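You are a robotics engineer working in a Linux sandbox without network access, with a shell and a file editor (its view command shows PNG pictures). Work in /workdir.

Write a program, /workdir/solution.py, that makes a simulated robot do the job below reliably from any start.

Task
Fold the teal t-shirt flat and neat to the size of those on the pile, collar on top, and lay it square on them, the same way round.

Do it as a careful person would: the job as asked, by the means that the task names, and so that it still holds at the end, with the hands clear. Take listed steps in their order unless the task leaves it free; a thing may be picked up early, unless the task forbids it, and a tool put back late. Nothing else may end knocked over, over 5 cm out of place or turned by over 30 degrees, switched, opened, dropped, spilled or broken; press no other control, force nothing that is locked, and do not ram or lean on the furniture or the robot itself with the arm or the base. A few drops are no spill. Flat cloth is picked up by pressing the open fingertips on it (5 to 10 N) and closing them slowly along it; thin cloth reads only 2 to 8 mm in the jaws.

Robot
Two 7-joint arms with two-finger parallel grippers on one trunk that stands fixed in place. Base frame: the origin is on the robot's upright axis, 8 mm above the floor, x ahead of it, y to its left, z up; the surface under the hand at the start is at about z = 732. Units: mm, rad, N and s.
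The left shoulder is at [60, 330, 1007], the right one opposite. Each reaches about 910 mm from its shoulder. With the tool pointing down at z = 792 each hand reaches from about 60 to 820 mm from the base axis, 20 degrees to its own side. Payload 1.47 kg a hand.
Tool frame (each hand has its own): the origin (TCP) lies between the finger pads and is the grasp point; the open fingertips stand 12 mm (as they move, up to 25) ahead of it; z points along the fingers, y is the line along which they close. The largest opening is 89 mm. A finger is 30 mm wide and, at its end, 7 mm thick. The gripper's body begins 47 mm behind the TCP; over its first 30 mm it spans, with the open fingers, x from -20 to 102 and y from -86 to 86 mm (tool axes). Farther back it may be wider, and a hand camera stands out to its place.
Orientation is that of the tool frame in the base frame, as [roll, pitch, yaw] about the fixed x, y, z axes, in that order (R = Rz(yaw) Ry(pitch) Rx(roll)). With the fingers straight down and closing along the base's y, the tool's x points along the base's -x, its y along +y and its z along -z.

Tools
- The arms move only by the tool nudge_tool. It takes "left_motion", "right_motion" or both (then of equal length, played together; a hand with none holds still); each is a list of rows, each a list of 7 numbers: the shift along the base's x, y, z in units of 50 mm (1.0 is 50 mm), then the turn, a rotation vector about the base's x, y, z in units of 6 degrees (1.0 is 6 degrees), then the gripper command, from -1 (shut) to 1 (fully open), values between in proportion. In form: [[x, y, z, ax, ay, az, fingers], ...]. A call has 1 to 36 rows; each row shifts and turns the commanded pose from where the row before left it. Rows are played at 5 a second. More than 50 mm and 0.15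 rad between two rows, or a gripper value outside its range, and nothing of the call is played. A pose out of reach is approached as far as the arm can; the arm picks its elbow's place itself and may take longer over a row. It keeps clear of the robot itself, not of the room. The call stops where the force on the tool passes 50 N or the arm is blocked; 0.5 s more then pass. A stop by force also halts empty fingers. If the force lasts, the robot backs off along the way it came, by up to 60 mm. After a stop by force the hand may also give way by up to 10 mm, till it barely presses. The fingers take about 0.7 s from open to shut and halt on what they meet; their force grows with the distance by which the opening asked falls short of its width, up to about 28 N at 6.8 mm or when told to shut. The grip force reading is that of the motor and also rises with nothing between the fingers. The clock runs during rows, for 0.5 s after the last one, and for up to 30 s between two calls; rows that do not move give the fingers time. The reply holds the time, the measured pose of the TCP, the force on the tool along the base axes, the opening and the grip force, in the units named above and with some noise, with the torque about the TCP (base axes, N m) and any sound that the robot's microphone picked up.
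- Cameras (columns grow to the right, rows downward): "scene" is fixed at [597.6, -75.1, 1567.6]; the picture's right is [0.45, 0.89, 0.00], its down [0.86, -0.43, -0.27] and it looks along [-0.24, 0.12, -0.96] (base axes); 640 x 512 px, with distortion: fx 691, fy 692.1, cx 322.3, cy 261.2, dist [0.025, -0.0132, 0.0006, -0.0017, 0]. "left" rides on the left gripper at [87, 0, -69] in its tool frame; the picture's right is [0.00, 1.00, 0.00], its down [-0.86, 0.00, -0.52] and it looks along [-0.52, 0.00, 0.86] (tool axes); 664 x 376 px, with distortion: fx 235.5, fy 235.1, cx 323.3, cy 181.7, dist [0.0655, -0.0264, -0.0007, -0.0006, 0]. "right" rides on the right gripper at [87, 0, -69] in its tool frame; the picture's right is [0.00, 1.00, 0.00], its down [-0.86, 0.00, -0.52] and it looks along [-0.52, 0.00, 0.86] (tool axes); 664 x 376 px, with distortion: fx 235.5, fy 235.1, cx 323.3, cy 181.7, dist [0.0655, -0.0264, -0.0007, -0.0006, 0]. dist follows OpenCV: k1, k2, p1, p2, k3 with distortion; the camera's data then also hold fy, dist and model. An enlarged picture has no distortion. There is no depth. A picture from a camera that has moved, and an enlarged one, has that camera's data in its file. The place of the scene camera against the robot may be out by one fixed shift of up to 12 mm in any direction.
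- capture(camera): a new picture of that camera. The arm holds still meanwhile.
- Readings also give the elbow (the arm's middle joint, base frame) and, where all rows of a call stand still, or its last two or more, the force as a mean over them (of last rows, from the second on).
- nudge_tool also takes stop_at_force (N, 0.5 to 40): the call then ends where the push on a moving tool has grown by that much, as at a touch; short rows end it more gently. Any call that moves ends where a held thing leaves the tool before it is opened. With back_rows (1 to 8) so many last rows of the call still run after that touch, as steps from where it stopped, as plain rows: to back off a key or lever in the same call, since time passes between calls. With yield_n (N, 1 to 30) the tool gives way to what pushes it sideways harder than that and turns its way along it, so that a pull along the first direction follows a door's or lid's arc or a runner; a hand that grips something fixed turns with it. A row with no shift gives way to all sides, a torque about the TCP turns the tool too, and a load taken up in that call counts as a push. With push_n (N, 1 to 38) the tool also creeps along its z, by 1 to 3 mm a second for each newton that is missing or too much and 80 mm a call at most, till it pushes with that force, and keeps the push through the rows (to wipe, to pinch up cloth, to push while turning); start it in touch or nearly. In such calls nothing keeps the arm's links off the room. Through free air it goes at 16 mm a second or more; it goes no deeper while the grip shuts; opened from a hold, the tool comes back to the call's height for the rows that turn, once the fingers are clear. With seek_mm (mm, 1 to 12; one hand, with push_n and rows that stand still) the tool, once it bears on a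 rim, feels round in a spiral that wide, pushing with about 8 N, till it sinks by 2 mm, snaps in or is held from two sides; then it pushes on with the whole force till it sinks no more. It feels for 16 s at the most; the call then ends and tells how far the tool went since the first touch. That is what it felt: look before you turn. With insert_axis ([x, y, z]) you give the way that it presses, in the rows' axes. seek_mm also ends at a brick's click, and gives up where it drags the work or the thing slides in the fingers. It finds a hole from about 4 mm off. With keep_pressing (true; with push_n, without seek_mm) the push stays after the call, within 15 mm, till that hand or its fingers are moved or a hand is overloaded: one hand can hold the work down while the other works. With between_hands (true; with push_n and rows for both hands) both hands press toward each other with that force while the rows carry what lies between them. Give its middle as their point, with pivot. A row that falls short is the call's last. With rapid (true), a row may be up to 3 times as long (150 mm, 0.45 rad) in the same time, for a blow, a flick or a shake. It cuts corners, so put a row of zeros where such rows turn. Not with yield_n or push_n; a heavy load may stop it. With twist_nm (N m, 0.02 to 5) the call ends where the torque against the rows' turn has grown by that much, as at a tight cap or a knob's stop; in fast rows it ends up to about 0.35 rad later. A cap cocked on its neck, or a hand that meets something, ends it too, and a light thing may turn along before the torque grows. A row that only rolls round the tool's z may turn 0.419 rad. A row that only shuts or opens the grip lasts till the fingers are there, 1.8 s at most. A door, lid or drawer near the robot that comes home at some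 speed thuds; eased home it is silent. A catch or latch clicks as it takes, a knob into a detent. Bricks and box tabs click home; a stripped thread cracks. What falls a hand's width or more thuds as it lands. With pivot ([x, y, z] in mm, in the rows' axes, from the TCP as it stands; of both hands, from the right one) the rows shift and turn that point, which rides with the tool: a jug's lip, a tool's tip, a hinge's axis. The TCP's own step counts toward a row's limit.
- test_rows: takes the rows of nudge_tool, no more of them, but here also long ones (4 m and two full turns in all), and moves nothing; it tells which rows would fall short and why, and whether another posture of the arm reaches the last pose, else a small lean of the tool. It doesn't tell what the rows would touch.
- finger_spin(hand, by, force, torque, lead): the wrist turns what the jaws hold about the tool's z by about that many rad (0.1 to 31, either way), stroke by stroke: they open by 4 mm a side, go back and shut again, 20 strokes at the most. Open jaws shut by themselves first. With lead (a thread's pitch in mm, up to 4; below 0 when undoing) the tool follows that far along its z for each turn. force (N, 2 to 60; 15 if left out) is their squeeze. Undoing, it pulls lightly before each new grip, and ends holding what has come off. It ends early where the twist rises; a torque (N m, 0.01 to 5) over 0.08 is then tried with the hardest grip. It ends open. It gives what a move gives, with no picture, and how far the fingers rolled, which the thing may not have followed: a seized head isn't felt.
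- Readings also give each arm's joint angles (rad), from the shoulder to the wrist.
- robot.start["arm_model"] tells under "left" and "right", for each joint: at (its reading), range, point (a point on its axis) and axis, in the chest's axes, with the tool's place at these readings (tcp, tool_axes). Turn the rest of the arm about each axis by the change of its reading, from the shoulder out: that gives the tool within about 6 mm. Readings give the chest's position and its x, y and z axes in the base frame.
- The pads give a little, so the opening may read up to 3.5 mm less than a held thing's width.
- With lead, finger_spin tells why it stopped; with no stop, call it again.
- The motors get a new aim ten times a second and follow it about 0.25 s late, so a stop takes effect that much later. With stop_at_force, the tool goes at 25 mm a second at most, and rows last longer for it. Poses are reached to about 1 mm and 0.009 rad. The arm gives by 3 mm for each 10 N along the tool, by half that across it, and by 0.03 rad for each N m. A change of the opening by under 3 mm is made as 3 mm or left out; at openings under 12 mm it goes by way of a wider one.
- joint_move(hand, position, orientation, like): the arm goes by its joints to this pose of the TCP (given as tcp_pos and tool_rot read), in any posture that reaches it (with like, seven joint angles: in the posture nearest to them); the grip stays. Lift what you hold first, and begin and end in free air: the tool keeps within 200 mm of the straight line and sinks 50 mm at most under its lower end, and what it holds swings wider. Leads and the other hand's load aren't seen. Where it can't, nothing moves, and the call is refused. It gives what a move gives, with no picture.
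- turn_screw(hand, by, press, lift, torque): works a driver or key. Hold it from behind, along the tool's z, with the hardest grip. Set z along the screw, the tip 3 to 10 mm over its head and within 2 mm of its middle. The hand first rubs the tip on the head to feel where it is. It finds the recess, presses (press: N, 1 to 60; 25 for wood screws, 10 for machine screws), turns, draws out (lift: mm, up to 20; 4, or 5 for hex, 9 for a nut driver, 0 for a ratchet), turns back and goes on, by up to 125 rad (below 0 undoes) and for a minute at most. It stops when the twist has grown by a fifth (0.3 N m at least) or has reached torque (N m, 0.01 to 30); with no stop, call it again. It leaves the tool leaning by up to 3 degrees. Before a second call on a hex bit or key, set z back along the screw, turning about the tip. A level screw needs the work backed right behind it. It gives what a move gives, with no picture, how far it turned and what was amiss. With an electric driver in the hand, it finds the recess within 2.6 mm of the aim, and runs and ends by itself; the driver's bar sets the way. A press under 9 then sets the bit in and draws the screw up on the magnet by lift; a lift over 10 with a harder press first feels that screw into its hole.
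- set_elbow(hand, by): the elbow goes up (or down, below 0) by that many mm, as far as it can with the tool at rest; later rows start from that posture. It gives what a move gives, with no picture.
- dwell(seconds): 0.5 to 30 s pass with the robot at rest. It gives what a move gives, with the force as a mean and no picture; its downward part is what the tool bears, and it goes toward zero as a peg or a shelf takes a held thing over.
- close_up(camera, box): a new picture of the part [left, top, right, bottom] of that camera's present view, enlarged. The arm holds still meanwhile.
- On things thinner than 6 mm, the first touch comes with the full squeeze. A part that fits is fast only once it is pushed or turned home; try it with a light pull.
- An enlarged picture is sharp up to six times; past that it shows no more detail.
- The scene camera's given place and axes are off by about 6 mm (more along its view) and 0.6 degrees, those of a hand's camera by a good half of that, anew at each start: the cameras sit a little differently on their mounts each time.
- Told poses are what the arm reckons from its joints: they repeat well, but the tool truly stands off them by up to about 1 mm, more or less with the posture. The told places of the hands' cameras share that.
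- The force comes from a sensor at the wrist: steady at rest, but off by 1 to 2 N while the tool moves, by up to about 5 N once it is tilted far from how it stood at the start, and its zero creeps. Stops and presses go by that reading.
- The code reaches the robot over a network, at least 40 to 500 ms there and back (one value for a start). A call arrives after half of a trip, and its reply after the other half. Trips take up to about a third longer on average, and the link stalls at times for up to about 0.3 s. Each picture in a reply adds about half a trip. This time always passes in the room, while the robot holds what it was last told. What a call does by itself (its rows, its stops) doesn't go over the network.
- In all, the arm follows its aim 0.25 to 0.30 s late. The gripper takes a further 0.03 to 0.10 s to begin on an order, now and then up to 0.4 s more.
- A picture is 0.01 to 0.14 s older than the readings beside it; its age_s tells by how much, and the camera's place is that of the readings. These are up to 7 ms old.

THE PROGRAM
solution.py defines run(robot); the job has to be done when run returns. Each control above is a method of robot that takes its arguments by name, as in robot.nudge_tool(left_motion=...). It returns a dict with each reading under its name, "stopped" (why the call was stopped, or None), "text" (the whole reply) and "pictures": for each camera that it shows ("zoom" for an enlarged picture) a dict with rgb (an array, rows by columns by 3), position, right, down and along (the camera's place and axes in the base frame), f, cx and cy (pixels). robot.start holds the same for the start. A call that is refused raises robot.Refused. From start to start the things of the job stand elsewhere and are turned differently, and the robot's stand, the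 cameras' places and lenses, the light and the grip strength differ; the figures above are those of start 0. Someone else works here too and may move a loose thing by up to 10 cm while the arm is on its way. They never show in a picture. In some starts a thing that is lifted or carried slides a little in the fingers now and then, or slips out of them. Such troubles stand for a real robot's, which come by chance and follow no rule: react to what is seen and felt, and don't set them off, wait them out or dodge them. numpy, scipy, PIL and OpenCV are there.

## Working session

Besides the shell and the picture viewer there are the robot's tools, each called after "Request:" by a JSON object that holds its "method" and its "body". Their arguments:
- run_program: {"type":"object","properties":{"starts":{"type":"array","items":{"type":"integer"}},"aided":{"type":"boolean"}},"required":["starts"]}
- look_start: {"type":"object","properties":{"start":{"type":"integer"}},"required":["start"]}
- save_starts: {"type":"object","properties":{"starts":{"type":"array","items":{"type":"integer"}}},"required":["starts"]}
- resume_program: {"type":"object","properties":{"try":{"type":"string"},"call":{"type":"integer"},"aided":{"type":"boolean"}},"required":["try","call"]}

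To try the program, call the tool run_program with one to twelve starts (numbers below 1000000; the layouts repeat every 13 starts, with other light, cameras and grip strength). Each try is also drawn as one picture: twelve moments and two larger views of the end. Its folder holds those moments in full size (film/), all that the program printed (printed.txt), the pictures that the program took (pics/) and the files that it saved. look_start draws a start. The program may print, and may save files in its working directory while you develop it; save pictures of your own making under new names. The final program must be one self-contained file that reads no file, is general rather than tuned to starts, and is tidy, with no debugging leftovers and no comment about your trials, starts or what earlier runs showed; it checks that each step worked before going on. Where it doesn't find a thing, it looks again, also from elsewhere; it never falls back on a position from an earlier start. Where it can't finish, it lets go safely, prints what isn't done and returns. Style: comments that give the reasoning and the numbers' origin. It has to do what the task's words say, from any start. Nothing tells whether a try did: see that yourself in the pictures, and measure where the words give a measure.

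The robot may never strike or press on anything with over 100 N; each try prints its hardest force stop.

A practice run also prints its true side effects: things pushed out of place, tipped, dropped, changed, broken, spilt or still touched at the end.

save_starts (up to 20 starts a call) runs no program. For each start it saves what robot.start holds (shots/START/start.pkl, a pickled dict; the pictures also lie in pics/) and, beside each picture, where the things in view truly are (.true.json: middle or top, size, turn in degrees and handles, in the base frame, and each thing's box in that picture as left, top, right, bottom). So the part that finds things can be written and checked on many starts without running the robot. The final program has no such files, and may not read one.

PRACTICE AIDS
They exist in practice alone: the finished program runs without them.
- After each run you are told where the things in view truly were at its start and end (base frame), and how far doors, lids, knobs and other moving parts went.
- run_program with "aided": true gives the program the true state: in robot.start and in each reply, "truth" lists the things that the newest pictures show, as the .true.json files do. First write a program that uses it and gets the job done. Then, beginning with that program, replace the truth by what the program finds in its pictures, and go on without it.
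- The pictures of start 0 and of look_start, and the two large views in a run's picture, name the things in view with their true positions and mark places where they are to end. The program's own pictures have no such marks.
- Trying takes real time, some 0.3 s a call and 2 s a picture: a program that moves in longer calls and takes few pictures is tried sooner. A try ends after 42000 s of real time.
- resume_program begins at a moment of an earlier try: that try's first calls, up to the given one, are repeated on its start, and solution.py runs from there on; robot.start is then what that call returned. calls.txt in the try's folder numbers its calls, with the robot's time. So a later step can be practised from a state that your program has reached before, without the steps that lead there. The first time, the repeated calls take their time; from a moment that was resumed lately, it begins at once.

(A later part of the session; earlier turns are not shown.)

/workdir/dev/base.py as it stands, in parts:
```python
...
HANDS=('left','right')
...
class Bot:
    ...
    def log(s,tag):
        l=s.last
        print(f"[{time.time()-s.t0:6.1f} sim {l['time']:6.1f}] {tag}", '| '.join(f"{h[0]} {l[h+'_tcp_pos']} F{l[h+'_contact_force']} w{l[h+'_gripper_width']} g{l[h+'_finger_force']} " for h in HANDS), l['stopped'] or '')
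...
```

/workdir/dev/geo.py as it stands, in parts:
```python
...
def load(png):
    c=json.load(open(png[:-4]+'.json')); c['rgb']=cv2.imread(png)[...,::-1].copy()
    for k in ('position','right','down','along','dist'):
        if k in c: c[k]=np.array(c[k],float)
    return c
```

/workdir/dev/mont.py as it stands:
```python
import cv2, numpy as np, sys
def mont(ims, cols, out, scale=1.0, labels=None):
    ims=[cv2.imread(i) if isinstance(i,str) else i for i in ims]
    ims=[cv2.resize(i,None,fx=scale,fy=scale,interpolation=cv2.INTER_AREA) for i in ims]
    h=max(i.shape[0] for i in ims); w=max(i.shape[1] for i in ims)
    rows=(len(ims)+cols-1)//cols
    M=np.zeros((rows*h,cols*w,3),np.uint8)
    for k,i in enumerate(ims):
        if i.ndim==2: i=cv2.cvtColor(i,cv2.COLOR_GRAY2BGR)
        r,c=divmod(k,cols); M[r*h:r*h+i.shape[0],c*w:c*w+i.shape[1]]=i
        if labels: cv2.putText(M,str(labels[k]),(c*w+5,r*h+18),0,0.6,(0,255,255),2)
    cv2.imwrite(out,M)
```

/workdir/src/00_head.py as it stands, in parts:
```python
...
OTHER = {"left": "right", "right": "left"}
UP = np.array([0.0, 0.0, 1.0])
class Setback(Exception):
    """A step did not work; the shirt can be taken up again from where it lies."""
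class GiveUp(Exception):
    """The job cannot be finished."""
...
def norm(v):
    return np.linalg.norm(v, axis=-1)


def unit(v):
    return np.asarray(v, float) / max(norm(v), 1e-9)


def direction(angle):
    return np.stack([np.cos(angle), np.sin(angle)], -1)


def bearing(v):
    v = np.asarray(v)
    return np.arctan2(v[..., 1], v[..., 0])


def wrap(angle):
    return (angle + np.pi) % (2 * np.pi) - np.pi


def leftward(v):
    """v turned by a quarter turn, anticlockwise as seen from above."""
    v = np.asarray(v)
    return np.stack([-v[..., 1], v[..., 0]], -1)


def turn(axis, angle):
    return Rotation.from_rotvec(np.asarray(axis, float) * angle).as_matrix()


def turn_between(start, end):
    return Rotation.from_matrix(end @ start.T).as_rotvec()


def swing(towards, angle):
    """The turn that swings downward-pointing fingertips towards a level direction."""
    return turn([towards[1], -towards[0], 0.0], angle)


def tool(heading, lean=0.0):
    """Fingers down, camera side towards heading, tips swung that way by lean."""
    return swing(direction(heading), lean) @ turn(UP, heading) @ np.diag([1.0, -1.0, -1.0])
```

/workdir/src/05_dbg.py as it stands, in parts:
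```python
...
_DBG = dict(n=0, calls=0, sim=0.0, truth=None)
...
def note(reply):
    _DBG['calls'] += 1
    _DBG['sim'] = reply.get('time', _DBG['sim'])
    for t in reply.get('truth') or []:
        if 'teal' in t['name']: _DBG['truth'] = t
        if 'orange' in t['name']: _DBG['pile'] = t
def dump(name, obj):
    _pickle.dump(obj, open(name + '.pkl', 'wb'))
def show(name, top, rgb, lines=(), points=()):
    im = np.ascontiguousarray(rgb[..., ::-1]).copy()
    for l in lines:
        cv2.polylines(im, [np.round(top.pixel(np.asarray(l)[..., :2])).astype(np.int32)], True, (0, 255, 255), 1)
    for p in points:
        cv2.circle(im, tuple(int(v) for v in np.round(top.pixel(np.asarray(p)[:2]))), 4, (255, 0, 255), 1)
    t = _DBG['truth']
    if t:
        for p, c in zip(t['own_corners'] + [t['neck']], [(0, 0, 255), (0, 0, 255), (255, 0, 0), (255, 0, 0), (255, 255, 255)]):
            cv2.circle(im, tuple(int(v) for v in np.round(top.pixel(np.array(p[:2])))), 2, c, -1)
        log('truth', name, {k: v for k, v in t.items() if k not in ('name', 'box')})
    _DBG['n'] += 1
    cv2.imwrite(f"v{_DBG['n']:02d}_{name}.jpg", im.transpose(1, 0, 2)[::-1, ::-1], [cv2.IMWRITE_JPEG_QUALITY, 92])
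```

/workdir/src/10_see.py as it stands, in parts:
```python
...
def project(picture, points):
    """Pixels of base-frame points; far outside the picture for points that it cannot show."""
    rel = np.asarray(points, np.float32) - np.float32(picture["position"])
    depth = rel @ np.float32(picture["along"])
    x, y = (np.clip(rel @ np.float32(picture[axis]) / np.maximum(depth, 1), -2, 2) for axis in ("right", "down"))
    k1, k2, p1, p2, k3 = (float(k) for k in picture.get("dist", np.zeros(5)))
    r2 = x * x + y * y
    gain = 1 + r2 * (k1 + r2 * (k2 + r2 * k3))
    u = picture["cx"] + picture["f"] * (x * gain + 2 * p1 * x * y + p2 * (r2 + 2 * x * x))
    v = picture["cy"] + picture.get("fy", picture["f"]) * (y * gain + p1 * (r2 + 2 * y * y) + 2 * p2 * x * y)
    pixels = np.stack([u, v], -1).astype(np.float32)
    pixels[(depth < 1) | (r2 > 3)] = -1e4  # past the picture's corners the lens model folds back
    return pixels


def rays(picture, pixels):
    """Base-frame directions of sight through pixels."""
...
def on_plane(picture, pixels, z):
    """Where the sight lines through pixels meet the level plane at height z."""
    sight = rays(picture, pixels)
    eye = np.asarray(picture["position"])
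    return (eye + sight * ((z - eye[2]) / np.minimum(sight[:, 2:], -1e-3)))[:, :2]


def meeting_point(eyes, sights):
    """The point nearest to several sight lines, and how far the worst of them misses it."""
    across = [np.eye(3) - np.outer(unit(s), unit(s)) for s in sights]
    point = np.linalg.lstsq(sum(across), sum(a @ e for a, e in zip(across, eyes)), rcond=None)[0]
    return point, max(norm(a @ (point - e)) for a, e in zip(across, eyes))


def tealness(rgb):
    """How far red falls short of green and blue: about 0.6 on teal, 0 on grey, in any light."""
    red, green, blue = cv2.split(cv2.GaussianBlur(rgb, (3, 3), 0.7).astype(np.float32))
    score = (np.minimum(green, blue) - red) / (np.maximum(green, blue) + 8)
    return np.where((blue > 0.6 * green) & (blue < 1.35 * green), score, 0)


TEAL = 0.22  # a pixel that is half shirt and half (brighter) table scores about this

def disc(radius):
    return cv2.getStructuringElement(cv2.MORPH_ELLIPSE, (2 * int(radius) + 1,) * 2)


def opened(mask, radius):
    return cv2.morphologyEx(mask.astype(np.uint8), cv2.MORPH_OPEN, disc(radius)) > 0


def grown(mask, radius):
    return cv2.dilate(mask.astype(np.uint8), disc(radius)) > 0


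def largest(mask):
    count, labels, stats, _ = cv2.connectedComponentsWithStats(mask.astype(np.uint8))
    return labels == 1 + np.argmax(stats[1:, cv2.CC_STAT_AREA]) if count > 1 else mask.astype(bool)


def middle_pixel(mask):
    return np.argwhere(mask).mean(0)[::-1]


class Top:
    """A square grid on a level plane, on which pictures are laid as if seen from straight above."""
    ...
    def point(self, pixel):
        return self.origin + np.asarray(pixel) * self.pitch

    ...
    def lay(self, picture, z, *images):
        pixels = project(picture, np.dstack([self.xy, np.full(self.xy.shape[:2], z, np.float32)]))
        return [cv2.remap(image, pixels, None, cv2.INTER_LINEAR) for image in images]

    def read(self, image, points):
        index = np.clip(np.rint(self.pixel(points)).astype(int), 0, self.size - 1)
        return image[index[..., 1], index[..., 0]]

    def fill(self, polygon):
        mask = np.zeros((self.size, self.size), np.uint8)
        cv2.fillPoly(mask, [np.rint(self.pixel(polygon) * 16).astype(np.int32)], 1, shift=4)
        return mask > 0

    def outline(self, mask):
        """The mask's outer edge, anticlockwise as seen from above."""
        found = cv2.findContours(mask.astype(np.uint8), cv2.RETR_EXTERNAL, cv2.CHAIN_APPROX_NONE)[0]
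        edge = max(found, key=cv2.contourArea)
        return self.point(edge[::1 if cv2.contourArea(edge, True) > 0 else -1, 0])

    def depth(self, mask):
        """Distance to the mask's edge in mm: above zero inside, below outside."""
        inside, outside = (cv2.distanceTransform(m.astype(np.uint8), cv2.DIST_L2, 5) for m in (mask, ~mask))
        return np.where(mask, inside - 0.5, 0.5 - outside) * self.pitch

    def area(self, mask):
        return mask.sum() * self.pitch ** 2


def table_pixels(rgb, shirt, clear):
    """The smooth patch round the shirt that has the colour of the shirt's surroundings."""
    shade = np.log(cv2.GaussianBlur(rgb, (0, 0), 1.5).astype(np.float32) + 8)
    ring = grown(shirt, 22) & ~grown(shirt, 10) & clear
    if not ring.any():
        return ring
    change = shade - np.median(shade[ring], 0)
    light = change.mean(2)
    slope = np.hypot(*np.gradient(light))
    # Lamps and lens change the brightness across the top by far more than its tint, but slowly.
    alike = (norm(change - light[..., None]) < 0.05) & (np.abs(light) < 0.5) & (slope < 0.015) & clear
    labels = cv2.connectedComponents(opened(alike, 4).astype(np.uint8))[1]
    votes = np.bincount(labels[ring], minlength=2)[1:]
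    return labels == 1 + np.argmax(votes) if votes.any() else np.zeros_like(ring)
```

View /workdir/view/o.png

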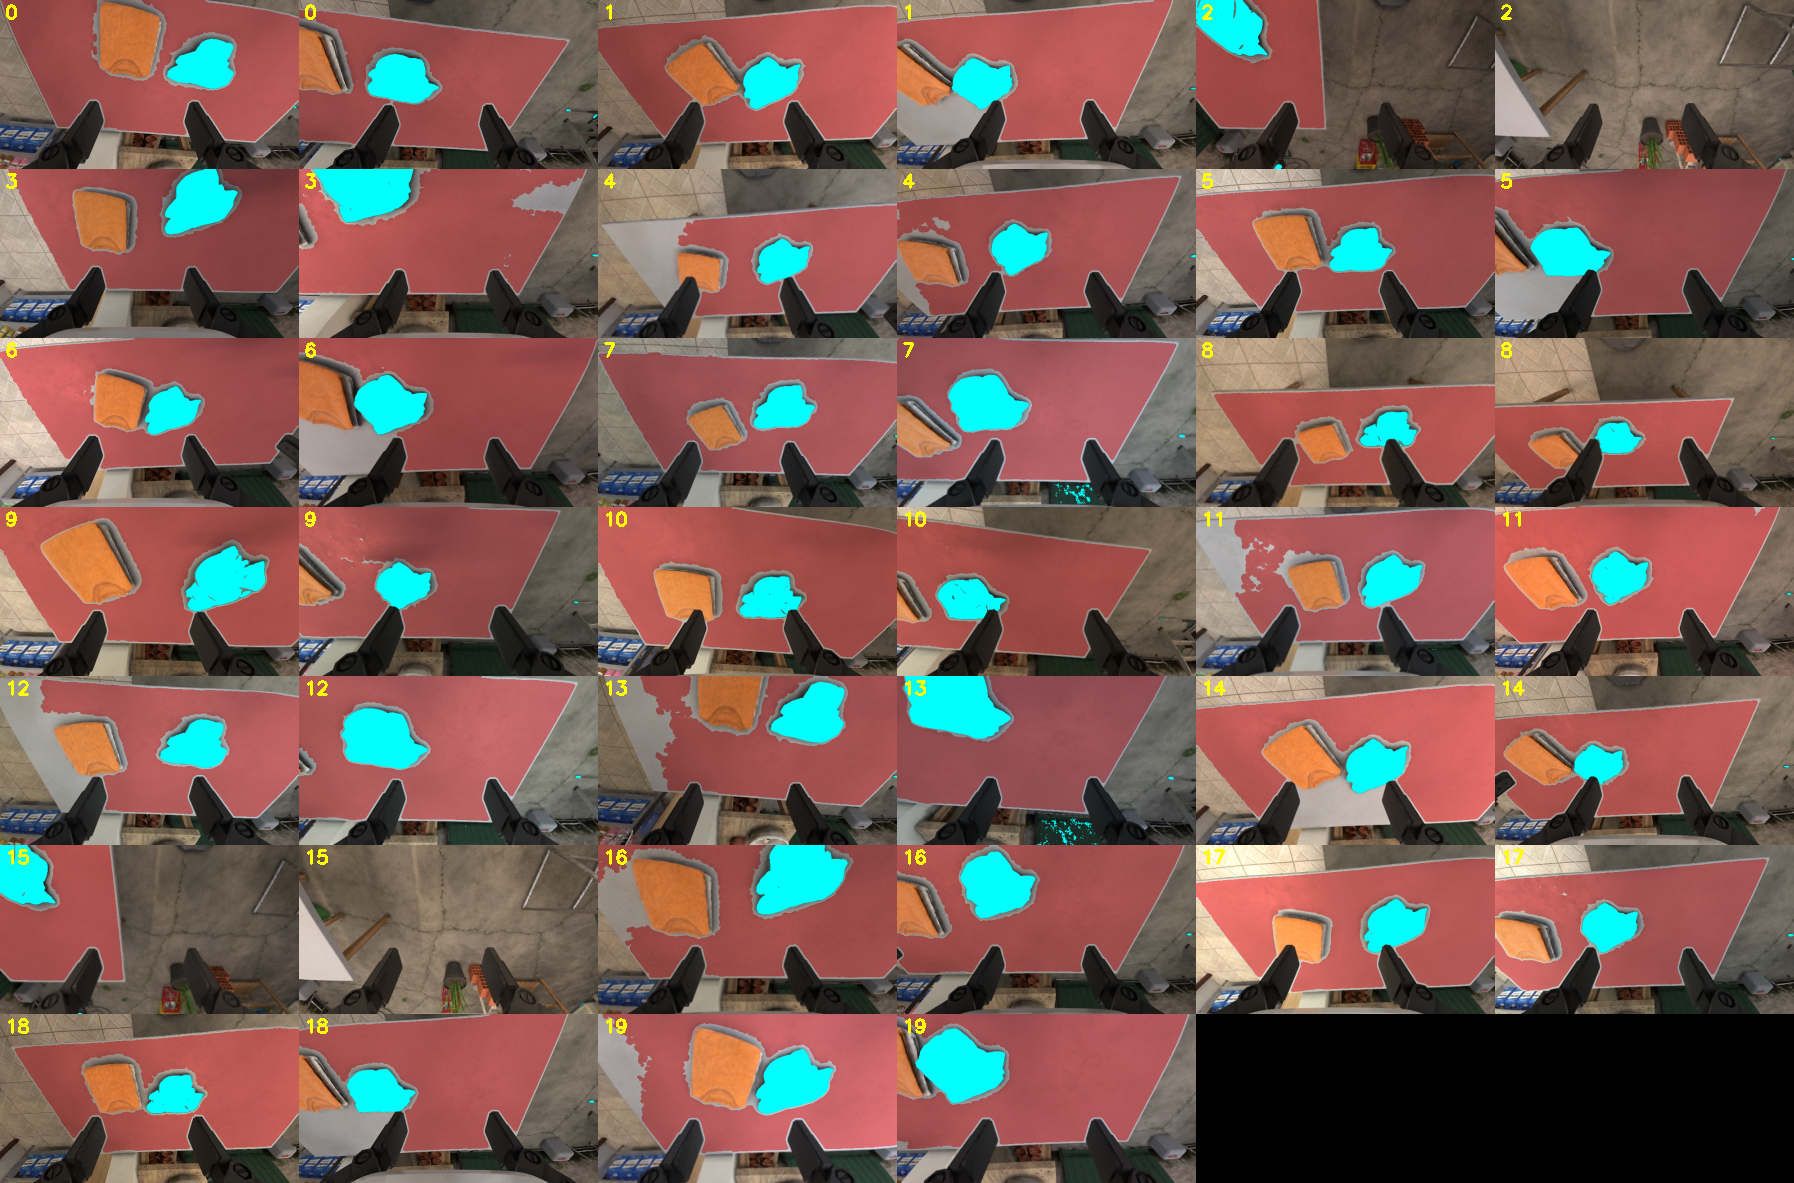

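```bash
cd /workdir; python3 - <<'E'
s=open('src/10_see.py').read()
s=s.replace('''def tealness(rgb):''','''def balanced(picture):
    """The picture without its colour cast, judged by its bright greyish pixels (the table top)."""
    pixels = picture["rgb"][::4, ::4].reshape(-1, 3).astype(np.float32)
    bright = pixels.max(1)
    grey = (np.ptp(pixels, axis=1) < 0.22 * bright) & (bright > 90) & (bright < 250)
    if grey.mean() < 0.03:
        return picture
    cast = np.median(pixels[grey] / pixels[grey].mean(1, keepdims=True), 0)
    return dict(picture, rgb=np.clip(picture["rgb"] / cast + 0.5, 0, 255).astype(np.uint8))


def tealness(rgb):''').replace("about 0.6 on teal","about 0.5 on teal").replace("TEAL = 0.22","TEAL = 0.2").replace("< 0.05) & (np.abs(light)","< 0.06) & (np.abs(light)")
open('src/10_see.py','w').write(s)
E
cat > src/20_arms.py <<'E'
# ----------------------------------------------------------------------- arms

WIDE = 89.0                             # the jaws' largest opening
TIP = np.array([0.0, 0.0, 24.5])        # the shut fingertips, in tool axes
FINGER_HALF = 15.0                      # half a finger's width
LENS = np.array([87.0, 0.0, -69.0])     # the hand camera, in tool axes
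CARRY, BRISK = 45.0, 90.0               # mm a row: with cloth in the jaws, and with empty hands


class Pose:
    """Where a hand's fingertips are, how the tool is turned and how far the jaws are open."""

    def __init__(self, point, rot, opening):
        self.point, self.rot, self.opening = np.asarray(point, float), rot, opening

    @property
    def tcp(self):
        return self.point - self.rot @ TIP

    def moved(self, shift=0.0, opening=None):
        return Pose(self.point + shift, self.rot, self.opening if opening is None else opening)

    def towards(self, other, share):
        return Pose(self.point + (other.point - self.point) * share,
                    turn(turn_between(self.rot, other.rot), share) @ self.rot,
                    self.opening + (other.opening - self.opening) * share)


class Arms:
    """Moves the hands along paths. A path is a list of legs: ({hand: Pose}, mm a row)."""

    def __init__(self, robot):
        self.robot = robot
        self.state = robot.start
        self.aim = {hand: self.measured(hand) for hand in HANDS}
        for hand in HANDS: #D
            if self.aim[hand].opening < 15 and self.state[hand + '_finger_force'] > 5: self.aim[hand].opening = 0 #D
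        note(robot.start); _DBG['calls'] = 0 #D
        self.shoulder = {}
        for hand in HANDS:
            model = robot.start["arm_model"][hand]
            joints = np.array(model["point"])
            self.shoulder[hand] = joints[0] + self.state["chest position"]
        # Both arms are built alike. 20 mm are kept back from the stretched arm's span.
        self.span = norm(joints[3] - joints[0]) + norm(joints[4] - joints[3]) - 20
        hand_axis, from_wrist = np.array(model["tool_axes"][2]), np.array(model["tcp"]) - joints[4]
        self.hand_length = from_wrist @ hand_axis + TIP[2]
        self.hand_offset = norm(np.cross(from_wrist, hand_axis))

    def measured(self, hand):
        rot = Rotation.from_euler("xyz", self.state[hand + "_tool_rot"]).as_matrix()
        return Pose(self.state[hand + "_tcp_pos"] + rot @ TIP, rot, self.state[hand + "_gripper_width"])

    def force(self, hand):
        return np.array(self.state[hand + "_contact_force"])

    def holds(self, hand):
        """Empty jaws shut to nothing; the thinnest pinch of cloth keeps them about 2 mm apart."""
        return self.aim[hand].opening == 0 and self.state[hand + "_gripper_width"] > 0.7

    # What the arms can reach

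    def outward(self, hand, point):
        return unit(point[:2] - self.shoulder[hand][:2])

    def stretch(self, hand, pose):
        """Distance from shoulder to wrist, which sits off the tool's axis on the shoulder's side."""
        rel = pose.point - self.hand_length * pose.rot[:, 2] - self.shoulder[hand]
        along = rel @ pose.rot[:, 2]
        return np.hypot(along, norm(rel - along * pose.rot[:, 2]) - self.hand_offset)

    def reaches(self, hand, pose):
        return self.stretch(hand, pose) <= self.span

    def lean_needed(self, hand, places, z):
        """The outward lean, in degrees, that lets the fingertips reach these places; 999 if none does."""
        leans = np.radians(np.arange(0, 91, 5))
        rise = z - self.shoulder[hand][2] + self.hand_length * np.cos(leans) - self.hand_offset * np.sin(leans)
        reach = self.hand_length * np.sin(leans) + self.hand_offset * np.cos(leans)
        reach = np.where(np.abs(rise) < self.span, reach + np.sqrt(np.abs(self.span ** 2 - rise ** 2)), 0)
        last = np.argmax(reach) + 1
        distance = norm(np.asarray(places)[..., :2] - self.shoulder[hand][:2])
        lean = np.interp(distance, reach[:last], np.degrees(leans[:last]), right=999)
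        return np.where(distance < 250, 999, lean)  # nearer than this the hand meets its own arm's foot

    def eased(self, hand, pose):
        """The pose, with the tool leant outward as far as it must be to get there."""
        leant = [Pose(pose.point, swing(self.outward(hand, pose.point), np.radians(lean)) @ pose.rot, pose.opening)
                 for lean in range(0, 100, 3)]
        return min(leant, key=lambda p: max(self.stretch(hand, p), self.span))

    def viewpoint(self, hand, eye, target):
        """The pose that sees target from eye, or from as near to eye as the arm gets."""
        eye = np.array(eye, float)
        for _ in range(40):
            outward = self.outward(hand, eye)
            sight = unit(target - eye)
            # With 20 degrees of lean the spot under the camera lies in the picture's finger-free part.
            rot = swing(unit(sight[:2]), np.arccos(-sight[2])) @ tool(bearing(outward), np.radians(20))
            pose = Pose(eye + rot @ (TIP - LENS), rot, WIDE)
            if self.reaches(hand, pose):
                break
            eye -= np.append(15 * outward, 3)
        return pose

    # Moving

    def rows(self, path):
        """The path as arguments of nudge_tool, and the poses in which it ends."""
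        now = {hand: self.aim[hand] for poses, _ in path for hand in poses}
        rows = {hand: [] for hand in now}
        for poses, pace in path:
            count = 1
            for hand, pose in poses.items():
                angle = norm(turn_between(now[hand].rot, pose.rot))
                way = norm(pose.point - now[hand].point) + TIP[2] * angle
                jaws = abs(pose.opening - now[hand].opening)
                # A plain row may turn 0.15 rad, a rapid one more; the jaws make about 25 mm in a row.
                count = max(count, way / pace, angle / (0.24 if pace > CARRY else 0.14), jaws / min(pace, 25))
            count = int(np.ceil(count - 1e-6))
            for hand, start in now.items():
                steps = [start.towards(poses.get(hand, start), k / count) for k in range(count + 1)]
                for a, b in zip(steps, steps[1:]):
                    rows[hand].append([*((b.tcp - a.tcp) / 50).tolist(),
                                       *(np.degrees(turn_between(a.rot, b.rot)) / 6).tolist(),
                                       float(np.clip(2 * b.opening / WIDE - 1, -1, 1))])
            now.update(poses)
        return rows, now

    def can(self, path):
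        """Whether the robot finds the whole path in reach and clear of itself."""
        now = {hand: self.aim[hand] for poses, _ in path for hand in poses}
        rows = {hand + "_motion": [] for hand in now}
        for poses, _ in path[:36]:
            for hand, a in now.items():
                b = poses.get(hand, a)
                rows[hand + "_motion"].append([*((b.tcp - a.tcp) / 50).tolist(),
                                               *(np.degrees(turn_between(a.rot, b.rot)) / 6).tolist(),
                                               float(np.clip(2 * b.opening / WIDE - 1, -1, 1))])
            now.update(poses)
        try:
            text = self.robot.test_rows(**rows)["text"]
        except self.robot.Refused as refusal:
            text = str(refusal)
        note({}); log('test', text) #D
        return "every row is in reach" in text

    def go(self, path, **options):
        """Plays a path; returns why it was stopped, or None."""
        rows, ends = self.rows(path)
        if max(pace for _, pace in path) > CARRY:
            options["rapid"] = True
        for first in range(0, max(map(len, rows.values())), 36):
            self.state = self.robot.nudge_tool(
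                **{hand + "_motion": rows[hand][first:first + 36] for hand in rows}, **options)
            note(self.state) #D
            if self.state["stopped"]:
                break
        for hand, end in ends.items():
            # Rows count from the commanded pose. Where a hand was stopped, that is where it stands.
            there = self.measured(hand)
            short = norm(there.point - end.point) > 8 or norm(turn_between(there.rot, end.rot)) > 0.06
            log(' ', hand[0], len(rows[hand]), there.point, 'w', there.opening, 'F', self.force(hand), 'q', np.array(self.state[hand + '_joint angles']).round(1), *(('SHORT', there.point - end.point, norm(turn_between(there.rot, end.rot))) if short else ())) #D
            self.aim[hand] = there.moved(opening=end.opening) if short or self.state["stopped"] else end
        extra = [l for l in self.state['text'].split('\n') if not l.startswith(('left_', 'right_', 'chest', 'time', 'left joints', 'right joints', 'truth'))] #D
        if extra: log('   !', ' / '.join(extra)[:400]) #D
        return self.state["stopped"]

    def swing_to(self, hand, pose):
        """Goes to a pose by the joints, into the elbow-up posture that leaves the wrist most room."""
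        place = pose.point - self.shoulder[hand]
        sign = self.robot.start["arm_model"][hand]["axis"][0][2]
        self.state = self.robot.joint_move(
            hand=hand, position=pose.tcp.tolist(), like=[float(sign * bearing(place)), 0, 0, 1.8, 0, 1.2, 0],
            orientation=Rotation.from_matrix(pose.rot).as_euler("xyz").tolist())
        note(self.state); log('  jm', hand, np.array(self.state[hand + '_joint angles']).round(1)) #D
        self.aim[hand] = self.measured(hand).moved(opening=self.aim[hand].opening)

    # Seeing

    def picture(self, hand, box=None):
        """A picture of a hand camera, whole or enlarged; "clear" marks what its fingers do not hide."""
        reply = self.robot.capture(camera=hand) if box is None else self.robot.close_up(camera=hand, box=box)
        note(reply) #D
        picture = balanced(reply["pictures"][hand if box is None else "zoom"])
        return dict(picture, clear=self.clear_of_fingers(hand, picture))

    def clear_of_fingers(self, hand, picture):
        pose = self.measured(hand)
        clear = np.ones(picture["rgb"].shape[:2], np.uint8)
        for side in (-1, 1):
            # A finger and its links, a few mm too large: (half width, thickness, distance from the tip).
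            shape = [(x * half, side * (pose.opening / 2 + y), z)
                     for half, thick, z in ((19, 13, 2), (20, 24, -40), (24, 45, -68))
                     for x in (-1, 1) for y in (-5, thick)]
            pixels = project(dict(picture, dist=np.zeros(5)), pose.point + np.array(shape) @ pose.rot.T, True)
            cv2.fillConvexPoly(clear, cv2.convexHull(np.rint(pixels).astype(np.int32)), 0)
        return clear > 0


E
python3 - <<'E'
s=open('src/10_see.py').read()
s=s.replace('''    x, y = (np.clip(rel @ np.float32(picture[axis]) / np.maximum(depth, 1), -2, 2) for axis in ("right", "down"))''','''    x, y = (np.clip(rel @ np.float32(picture[axis]) / np.maximum(depth, 1), -5, 5) for axis in ("right", "down"))''')
s=s.replace('''(r2 > 3)] = -1e4  # past the picture's corners the lens model folds back''','''(gain < 0.9)] = -1e4  # past the picture's corners the lens model folds back''')
open('src/10_see.py','w').write(s)
s=open('src/20_arms.py').read()
s=s.replace("pose.rot.T, True)","pose.rot.T)")
open('src/20_arms.py','w').write(s)
E
cat > dev/t_f.py <<'E'
import sys,pickle,json; sys.path.insert(0,'dev')
from mont import mont
for f in ('00_head','05_dbg','10_see','20_arms'): exec(open(f'src/{f}.py').read())
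class R: pass
ims=[]
for i in (0,3,7):
    r=R(); r.start=pickle.load(open(f'shots/{i}/start.pkl','rb')); a=Arms(r)
    print(a.span,a.hand_length,a.hand_offset,[r.start['arm_model'][h]['axis'][0] for h in HANDS], [r.start['pictures'][h]['dist'] for h in HANDS])
    for h in HANDS:
        p=balanced(r.start['pictures'][h]); c=a.clear_of_fingers(h,p); im=p['rgb'][...,::-1].copy(); im[~c,2]=200; ims.append(im)
        J=np.array(r.start['arm_model'][h]['point']); print(a.stretch(h,a.aim[h]),norm(J[4]-J[0]))
print([(r,[int(a.lean_needed('left',[60+r,330],z)) for z in (740,900,1100,1200,1300)]) for r in range(400,900,50)])
mont(ims,3,'view/o.png',0.6)
E
python3 dev/t_f.py
```

```text
628.8194362279298 271.29941 75.96583383738312 [[0.0, 0.0, -1.0], [0.0, 0.0, 1.0]] [array([ 0.0655, -0.0264, -0.0007, -0.0006,  0.    ]), array([ 0.0655, -0.0264, -0.0007, -0.0006,  0.    ])]
407.6764664233934 409.9939145889851
457.70836561999397 462.7216657992146
628.8176263515925 271.36293 75.96334117795043 [[0.0, 0.0, -1.0], [0.0, 0.0, 1.0]] [array([ 0.0655, -0.0264, -0.0007, -0.0006,  0.    ]), array([ 0.0655, -0.0264, -0.0007, -0.0006,  0.    ])]
447.1020922610938 447.2265980462253
433.44792058920007 442.3195790376004
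628.8635877297542 271.27147 76.04751326958039 [[0.0, 0.0, -1.0], [0.0, 0.0, 1.0]] [array([ 0.0655, -0.0264, -0.0007, -0.0006,  0.    ]), array([ 0.0655, -0.0264, -0.0007, -0.0006,  0.    ])]
442.71924743676965 442.91292597981385
439.88556794411863 448.3798835808761
[(400, [0, 0, 0, 0, 5]), (450, [0, 0, 0, 0, 12]), (500, [0, 0, 0, 0, 18]), (550, [0, 0, 0, 7, 24]), (600, [0, 0, 1, 15, 30]), (650, [0, 0, 10, 22, 37]), (700, [0, 3, 19, 30, 44]), (750, [9, 13, 28, 39, 52]), (800, [22, 24, 38, 49, 63]), (850, [39, 37, 50, 61, 79])]
```

View /workdir/view/o.png

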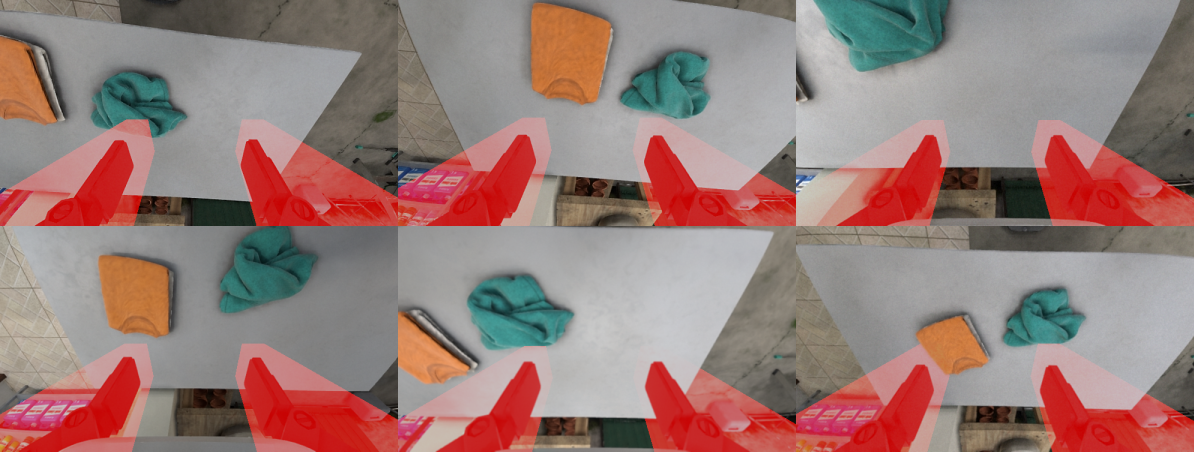

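```bash
cd /workdir; python3 - <<'E'
s=open('src/20_arms.py').read()
s=s.replace('''class Pose:''','''def shortening(opening):
    """How far the fingertips draw back as they open: they swing on 55 mm links, straight at 18 mm."""
    return 54.4 - np.sqrt(55.0 ** 2 - (opening / 2 - 9) ** 2)


class Pose:''')
s=s.replace('''    def towards(self''','''    def lowest(self):
        """Height of the lowest corner of the fingertips and of the gripper's body."""
        tips = [(x, y * (self.opening / 2 + 7), -shortening(self.opening))
                for x in (-FINGER_HALF, FINGER_HALF) for y in (-1, 1)]
        body = [(x, y, -47 - TIP[2]) for x in (-20, 102) for y in (-86, 86)]
        return self.point[2] + np.min(np.array(tips + body) @ self.rot[2])

    def resting(self, z):
        """The pose, raised or lowered till its lowest corner is at z."""
        return self.moved((z - self.lowest()) * UP)

    def towards(self''')
s=s.replace("side * (pose.opening / 2 + y), z)","side * (pose.opening / 2 + y), z - shortening(pose.opening))").replace("((19, 13, 2), (20, 24, -40), (24, 45, -68))","((19, 12, 3), (20, 20, -35), (22, 40, -60))")
open('src/20_arms.py','w').write(s)
E
cat > src/40_job.py <<'E'
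# ------------------------------------------------------------------ the bench

MOST_LEAN = 42.0  # degrees; leant further, only the fingers' corners would meet the cloth


def coloured(rgb):
    """Pixels of a strong colour other than teal."""
    hsv = cv2.cvtColor(cv2.GaussianBlur(rgb, (3, 3), 0.7), cv2.COLOR_RGB2HSV)
    return (hsv[..., 1] > 105) & (hsv[..., 2] > 70) & (tealness(rgb) < TEAL / 2)


class Sight:
    """The shirt as seen from above: what one picture shows as teal and no other as bare."""

    def __init__(self, pictures, centre, z, half=450):
        self.top = top = Top(centre, half, 2.0)
        score = np.full((top.size, top.size), np.inf, np.float32)
        for picture in pictures:
            teal, clear = top.lay(picture, z, tealness(picture["rgb"]), picture["clear"].astype(np.float32))
            score = np.where(clear > 0.99, np.minimum(score, teal), score)
        self.unseen = np.isinf(score)
        self.mask = ndimage.binary_fill_holes(largest(opened((score > TEAL) & ~self.unseen, 1)))
        self.area = top.area(self.mask)
        if self.area < 3000:
            raise Setback("the shirt is not in view")
        self.edge = top.outline(self.mask)
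        self.centre = top.point(middle_pixel(self.mask))
        self.whole = (grown(self.mask, 2) & self.unseen).sum() < 15
        self.rgb = np.zeros((top.size, top.size, 3), np.uint8) #D
        for p in pictures: #D
            rgb, clear = top.lay(p, z, p['rgb'], p['clear'].astype(np.float32)); self.rgb[clear > 0.99] = rgb[clear > 0.99] #D

    def inward(self, place, radius=35):
        """From a place on the edge towards the cloth round it."""
        cloth = self.top.xy[self.mask]
        return unit(cloth[norm(cloth - place) < radius].mean(0) - place)

    def nearest(self, place):
        return self.edge[np.argmin(norm(self.edge - place[:2]))]

    def tips(self):
        """The corners of the outline, sharpest first, each with the share of cloth in a disc round it."""
        kernel = disc(30 / self.top.pitch).astype(np.float32)
        share = self.top.read(cv2.filter2D(self.mask.astype(np.float32), -1, kernel / kernel.sum()), self.edge)
        found = []
        for k in np.argsort(share):
            if share[k] < 0.44 and all(norm(self.edge[k] - place) > 45 for place, _ in found):
                found.append((self.edge[k], share[k]))
        return found


class Bench:
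    """The table, the pile on it, and the plain things the hands do there."""

    def __init__(self, robot):
        self.robot = robot
        self.arms = Arms(robot)
        self.hands = HANDS      # those that reach the table
        self.z = 750.0          # the usual height of a table, till it is seen and felt
        self.where = None       # the shirt's last known place

    def at(self, place, height):
        return np.array([place[0], place[1], self.z + height])

    def go(self, path, **options):
        stopped = self.arms.go(path, **options)
        if stopped:
            raise Setback(stopped)

    # Finding things

    def survey(self):
        arms = self.arms
        pictures = []
        for camera, picture in self.robot.start["pictures"].items():
            clear = (arms.clear_of_fingers(camera, picture) if camera in HANDS
                     else np.ones(picture["rgb"].shape[:2], bool))
            pictures.append(dict(balanced(picture), clear=clear, camera=camera))
        blobs = [largest(opened(tealness(p["rgb"]) > TEAL, 2)) for p in pictures]
        best = int(np.argmax([blob.sum() for blob in blobs]))
        self.where = on_plane(pictures[best], middle_pixel(blobs[best]), self.z)[0]
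        self.hands = tuple(h for h in HANDS if norm(self.where - arms.shoulder[h][:2]) < 1000)
        views = self.viewpoints(self.where)
        waiting = list(views)
        for hand in waiting + waiting:
            if hand in waiting:
                try:
                    arms.swing_to(hand, views[hand])
                    waiting.remove(hand)
                except self.robot.Refused as e:
                    log('refused', e) #D
        near = [arms.picture(hand) for hand in self.hands]
        if len(self.hands) == 1:
            hand = self.hands[0]
            aside = 250 * leftward(arms.outward(hand, self.where)) * (1 if hand == "left" else -1)
            self.go([({hand: arms.viewpoint(hand, self.at(self.where + aside, 520), self.at(self.where, 0))}, BRISK)])
            near.append(arms.picture(hand))
        middles = [rays(p, middle_pixel(largest(opened(tealness(p["rgb"]) > TEAL, 2))))[0] for p in near]
        heap, _ = meeting_point([p["position"] for p in near], middles)
        log('heap', heap, _) #D
        self.where, self.z = heap[:2], heap[2] - 20
        pictures = near + [p for p, blob in zip(pictures, blobs) if p["camera"] in HANDS and blob.sum() > 1500]
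        self.map_table(pictures)
        self.feel_table(Sight(near, self.where, self.z))
        self.map_table(pictures)
        show('table', self.plan, self.plan.lay(near[-1], self.z, near[-1]['rgb'])[0], [self.table_edge, self.pile_edge]) #D

    def map_table(self, pictures):
        self.plan = plan = Top(self.where, 900, 5.0)
        seen = np.zeros((plan.size, plan.size), bool)
        for picture in pictures:
            shirt = largest(opened(tealness(picture["rgb"]) > TEAL, 2))
            patch = grown(table_pixels(picture["rgb"], shirt, picture["clear"]), 3)  # blur ate the rim
            seen |= plan.lay(picture, self.z, patch.astype(np.float32))[0] > 0.5
        self.table_edge = cv2.convexHull(plan.outline(seen).astype(np.float32))[:, 0]
        self.on_table = plan.depth(plan.fill(self.table_edge))
        colour = np.zeros_like(seen)
        for picture in pictures[:2]:
            colour |= plan.lay(picture, self.z + 35, coloured(picture["rgb"]).astype(np.float32))[0] > 0.5
        pile = largest(opened(colour & (self.on_table > -30), 4))
        self.pile_edge = plan.outline(pile)
        self.off_pile = -plan.depth(pile)

    def feel_table(self, sight):
        """Finds the table's height by touching a bare place."""
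        places = self.plan.xy[::4, ::4].reshape(-1, 2)
        room = np.minimum(self.room(places), cKDTree(sight.top.xy[sight.mask][::7]).query(places)[0])
        hand = self.hands[0]
        cost = (norm(places - self.arms.aim[hand].point[:2]) + 50 * self.arms.lean_needed(hand, places, self.z)
                + 20 * np.maximum(130 - room, 0))
        place = places[np.argmin(cost)]
        above = Pose(self.at(place, 45), tool(bearing(self.arms.outward(hand, place))), 18)
        back = self.arms.aim[hand]
        self.go([({hand: above.moved(100 * UP)}, BRISK), ({hand: above}, 35)])
        if not self.arms.go([({hand: above.moved(-100 * UP)}, 3)], stop_at_force=5):
            raise GiveUp("the table top is not where the pictures put it")
        log('table', self.z, self.arms.measured(hand).lowest()) #D
        self.z = self.arms.measured(hand).lowest()
        self.go([({hand: above.moved(100 * UP)}, CARRY), ({hand: back}, BRISK)])

    def room(self, places):
        """Distance from the table's edge or the pile, whichever is nearer."""
        return np.minimum(self.plan.read(self.on_table, places), self.plan.read(self.off_pile, places) - 20)

    def viewpoints(self, place, height=520):
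        views = {}
        for hand in self.hands:
            aside = np.array([-60, 210 if hand == "left" else -210]) if len(self.hands) == 2 else 0
            views[hand] = self.arms.viewpoint(hand, self.at(place + aside, height), self.at(place, 0))
        return views

    def look(self, name=''):
        views = self.viewpoints(self.where)
        if any(norm(self.arms.aim[hand].point - pose.point) > 60 for hand, pose in views.items()):
            self.go([(views, BRISK)])
        sight = Sight([self.arms.picture(hand) for hand in self.hands], self.where, self.z + 4)
        self.where = sight.centre
        log('look', name, sight.area, sight.whole, [(p.round().tolist(), round(float(s), 2)) for p, s in sight.tips()]) #D
        show(name, sight.top, sight.rgb, [], [p for p, _ in sight.tips()]); dump(f"s{_DBG['n']:02d}", dict(mask=np.packbits(sight.mask), origin=sight.top.origin, truth=_DBG['truth'], z=self.z)) #D
        return sight

    # Taking hold and letting go

    def grip_pose(self, hand, place, across, opening, slack=0.0):
        """The pose that pinches at place, shutting along `across` or up to slack (rad) off it.

        Far places need a lean. The tool leans only about its closing line, so that
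        both fingertips still meet the table."""
        arms = self.arms
        outward = bearing(arms.outward(hand, place))
        wanted = wrap(2 * (bearing(leftward(across)) - outward)) / 2
        options = [(lean + 0.6 * off, wanted - np.sign(wanted) * off, lean)
                   for off in np.linspace(0, min(slack, abs(wanted)), 6)
                   for lean in np.radians(np.arange(0, MOST_LEAN + 1, 3))]
        for _, heading, lean in sorted(options):
            rot = tool(outward + heading, lean)
            # A leaning finger touches with its rear corner, so that is what goes to the place.
            ahead = 0.7 * FINGER_HALF * min(lean / 0.35, 1) * direction(outward + heading)
            pose = Pose(self.at(place + ahead, 0), rot, opening).resting(self.z)
            if arms.reaches(hand, pose):
                return pose
        return None

    def aside(self, hand, places):
        """A pose in which this hand is out of the way while the other works at these places."""
        side = 1 if hand == "left" else -1
        y = side * max(np.max(side * np.asarray(places)[:, 1]) + 330, 330)
        point = self.at((400, y), 400)
        return self.arms.eased(hand, Pose(point, tool(bearing(self.arms.outward(hand, point)), 0.3), WIDE))

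    def pinch(self, grips, others=None, feel=True, press=1.0):
        """Presses the open fingertips on the cloth at these poses and shuts them."""
        arms = self.arms
        high = {hand: arms.eased(hand, pose.moved(90 * UP)) for hand, pose in grips.items()}
        path = [({**(others or {}), **high}, BRISK), ({h: pose.moved(22 * UP) for h, pose in grips.items()}, 35)]
        if not arms.can(path + [(grips, 10)]):
            raise Setback("the hands cannot get to the cloth there")
        if feel:
            self.go(path)
            down = {}
            while len(down) < len(grips):
                going = {hand: pose.moved(-2.5 * UP) for hand, pose in grips.items() if hand not in down}
                stopped = arms.go([(going, 5)], stop_at_force=5)
                touched = [hand for hand in going if f"{hand} hand" in (stopped or "")] or going
                down.update({hand: arms.aim[hand].moved(-2.5 * UP if stopped else 0) for hand in touched})
            path = [(down, 5)]
        else:
            down = {hand: pose.moved(-press * UP) for hand, pose in grips.items()}
            path.append((down, 12))
        for share in (0.8, 0.6, 0.4, 0.2, 0.0):
            path.append(({hand: pose.moved(opening=share * pose.opening).resting(pose.lowest() - 0.5 * (1 - share))
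                          for hand, pose in down.items()}, 20))
        self.go(path)

    def release(self, poses, opening=32):
        """The legs that open the jaws at these poses and take the hands up to look."""
        ajar = {hand: pose.moved(opening=opening).resting(pose.lowest() + 1) for hand, pose in poses.items()}
        return [(ajar, 12), ({hand: pose.moved(8 * UP) for hand, pose in ajar.items()}, 8),
                ({hand: self.arms.eased(hand, pose.moved(70 * UP)) for hand, pose in ajar.items()}, 35),
                (self.viewpoints(self.where), BRISK)]

    def check_hold(self, hands):
        for hand in hands:
            if not self.arms.holds(hand):
                raise Setback(f"the {hand} hand has no cloth")


E
cat > src/50_exp1.py <<'E'
class Job(Bench):
    def upright(self, hand):
        """Heading of the hand's tool with its lean taken out."""
        rot = self.arms.aim[hand].rot
        z = rot[:, 2]
        return bearing((swing(unit(z[:2]), -np.arccos(np.clip(-z[2], -1, 1))) @ rot)[:, 0])

    def tip_grip(self, hand, sight, tip, depth=20):
        inward = sight.inward(tip)
        return self.grip_pose(hand, tip + depth * inward, leftward(inward), 55, slack=1.2)

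    def trail(self, hand, sight=None):
        arms, other = self.arms, OTHER[hand]
        places = self.plan.xy[::6, ::6].reshape(-1, 2)
        places = places[self.room(places) > 110]
        best = None
        for angle in np.radians(np.arange(30, 151, 10)) * (1 if hand == 'left' else -1):
            way = direction(angle)
            cost = (0.3 * arms.lean_needed(hand, places, self.z + 540) + 0.5 * arms.lean_needed(hand, places + 400 * way, self.z + 230)
                    + sum(0.6 * arms.lean_needed(other, places + s * way, self.z) for s in (60, 220))
                    + np.maximum(100 - self.room(places + 250 * way), 0) + np.maximum(40 - self.room(places + 400 * way), 0) + 15 * abs(way[0]))
            k = np.argmin(cost)
            if best is None or cost[k] < best[0]:
                best = cost[k], places[k], way
        _, place, way = best
        log('trail', best)
        def held(place, height):
            return arms.eased(hand, Pose(self.at(place, height), tool(bearing(arms.outward(hand, place))), 0))
        now = arms.aim[hand]
        end = place + 400 * way
        spot = place + 130 * way
        away = self.aside(other, [now.point[:2], place])
        path = [({hand: arms.eased(hand, now.moved(45 * UP)), other: arms.aim[other].towards(away, 0.05)}, CARRY),
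                ({hand: held((now.point[:2] + place) / 2, 260), other: arms.aim[other].towards(away, 0.6)}, 60), ({hand: held(place, 540), other: away}, 60),
                ({hand: held(place + 200 * way, 385)}, CARRY),
                ({hand: held(end, 230), other: arms.viewpoint(other, self.at(spot - 170 * way, 400), self.at(spot, 0))}, 60)]
        arms.can(path)
        self.go(path)
        self.check_hold([hand])
        sight = Sight([arms.picture(other)], spot, self.z + 4, 350)
        tip = sight.edge[np.argmax(norm(sight.edge - end) * ((sight.edge - end) @ way < -60))]
        show('trail', sight.top, sight.rgb, [], [tip])
        self.pinch({other: self.tip_grip(other, sight, tip)})

    def pair(self, centre, angle, span, height, turns):
        """Both hands, span apart; angle is the bearing from the right hand to the left."""
        poses = {}
        for hand, side in zip(HANDS, (1, -1)):
            pose = Pose(self.at(centre + side * span / 2 * direction(angle), height), tool(angle + turns[hand]), 0)
            pose = self.arms.eased(hand, pose)
            poses[hand] = pose.resting(max(pose.lowest(), self.z + 6))
        return poses

    def plan_lay(self, span, depth):
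        arms = self.arms
        places = self.plan.xy[::4, ::4].reshape(-1, 2)
        places = places[self.room(places) > 20]
        best = []
        for angle in np.radians(np.arange(10, 171, 10)):
            line = direction(angle)
            for way in (leftward(line), -leftward(line)):
                cost = 25 * abs(line[0]) ** 2
                for hand, side in zip(HANDS, (1, -1)):
                    end = places + side * span / 2 * line
                    cost = cost + 0.7 * arms.lean_needed(hand, end, self.z) + 0.15 * arms.lean_needed(hand, end - (depth + 40) * way, self.z + depth)
                    cost = cost + 0.7 * arms.lean_needed(hand, places + side * 150 * line - depth * way, self.z)
                    cost = cost + np.maximum(45 - self.room(end), 0)
                    for back, out in ((0.5, 200), (0.8, 230), (1.1, 170), (1.1, 0)):
                        cost = cost + np.maximum(25 - self.room(places + side * out * line - back * depth * way), 0)
                k = np.argmin(cost)
                best.append((float(cost[k]), places[k], angle, way))
        return sorted(best, key=lambda b: b[0])

    def spread(self, depth):
        arms = self.arms
        left, right = (arms.aim[hand].point for hand in HANDS)
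        span, angle0, centre0 = norm(left - right), bearing(left - right), (left + right)[:2] / 2
        turns0 = {hand: wrap(self.upright(hand) - angle0) for hand in HANDS}
        for cost, end, angle, way in self.plan_lay(max(span + 40, 300), depth)[:6]:
            start = end - (depth + 40) * way
            turns = {}
            for hand, side in zip(HANDS, (1, -1)):
                mid = bearing(arms.outward(hand, (start + end) / 2 + side * span / 2 * direction(angle)))
                turns[hand] = min((np.pi / 2, -np.pi / 2), key=lambda t: abs(wrap(angle + t - mid)) + 0.3 * abs(wrap(t - turns0[hand])))
            path = [({hand: arms.eased(hand, arms.aim[hand].moved(25 * UP)) for hand in HANDS}, 25)]
            for share in (0.33, 0.66, 1):
                a = angle0 + wrap(angle - angle0) * share
                t = {h: wrap(angle0 + turns0[h]) + (wrap(angle + turns[h]) - wrap(angle0 + turns0[h])) * share - a for h in HANDS}
                path.append((self.pair(centre0 + (start - centre0) * share, a, span, (depth + 40) * share ** 0.6, t), 60))
            log('lay', cost, end, np.degrees(angle), way, span)
            if arms.can(path + [(self.pair(end, angle, span, 15, turns), CARRY)]):
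                break
        self.go(path)
        self.check_hold(HANDS)
        wide = {hand: arms.eased(hand, arms.aim[hand].moved(np.append(side * min(120, (520 - span) / 2) * direction(angle), 0))) for hand, side in zip(HANDS, (1, -1))}
        arms.go([(wide, 6)], stop_at_force=3.5)
        self.check_hold(HANDS)
        span = norm(arms.aim['left'].point - arms.aim['right'].point)
        log('span', span)
        r = self.robot.capture(camera='scene'); note(r); log('hang', _DBG['truth'])
        span -= 14
        path = [(self.pair(start + (end - start) * s, angle, span, h, turns), CARRY) for s, h in ((0.1, depth), (0.45, 0.52 * depth), (0.85, 45), (1, 12))]
        self.where = end - depth / 2 * way
        self.go(path + self.release(path[-1][0]))
        return [path[-1][0][hand].point[:2] for hand in HANDS], way

    def take_two(self, sight, a, b):
        options = []
        for l, r in ((a, b), (b, a)):
            grips = {'left': self.tip_grip('left', sight, l), 'right': self.tip_grip('right', sight, r)}
            if all(grips.values()):
                options.append((sum(norm(p - self.arms.shoulder[h][:2]) for h, p in zip(HANDS, (l, r))), grips))
        if not options:
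            raise Setback('out of reach')
        self.pinch(min(options, key=lambda o: o[0])[1])


def run(robot):
    job = Job(robot)
    arms = job.arms
    variant = int(robot.start['left_tcp_pos'][0] * 10) % 2
    log('variant', variant)
    try:
        job.survey()
        sight = job.look('heap')
        tips = [p for p, _ in sight.tips() if job.room(p) > 30]
        if variant == 0:
            for tip in tips:
                hand = min(HANDS, key=lambda h: norm(tip - arms.shoulder[h][:2]) - 150 * (h == 'left'))
                grip = job.tip_grip(hand, sight, tip)
                if grip: break
            job.pinch({hand: grip}, {OTHER[hand]: job.aside(OTHER[hand], [tip])})
            job.trail(hand)
        else:
            a, b = max(((a, b) for a in tips for b in tips), key=lambda p: norm(p[0] - p[1]))
            job.take_two(sight, a, b)
        ends, way = job.spread(380)
        for k in range(3):
            sight = job.look(f'r{k}')
            hem = [np.array(c[:2]) for c in _DBG['truth']['own_corners'][:2]]
            if all(norm(sight.nearest(c) - c) < 25 for c in hem) and norm(hem[0] - hem[1]) > 170:
                job.take_two(sight, *[sight.nearest(c) for c in hem])
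                job.spread(420)
                sight = job.look('flat')
                for hand in HANDS:
                    p = arms.picture(hand)
                    u, v = project(p, np.array([_DBG['truth']['neck']]))[0]
                    arms.picture(hand, [int(u - 70), int(v - 40), int(u + 70), int(v + 40)])
                break
            far = sight.edge[np.argmin(sight.edge @ way)]
            keep = max(ends, key=lambda e: norm(e - far))
            keep = min((p for p, _ in sight.tips()), key=lambda p: norm(p - keep))
            job.take_two(sight, far, keep)
            ends, way = job.spread(380)
        else:
            job.look('last')
    except Exception as e:
        import traceback; log(traceback.format_exc()); print(repr(e))
E
cat > dev/build.sh <<'E'
#!/bin/bash
cd /workdir; cat "${@/#/src/}" > solution.py; python3 -m py_compile solution.py && wc -l solution.py
E
chmod +x dev/build.sh; dev/build.sh 00_head.py 05_dbg.py 10_see.py 20_arms.py 40_job.py 50_exp1.py
```

```text
839 solution.py
```

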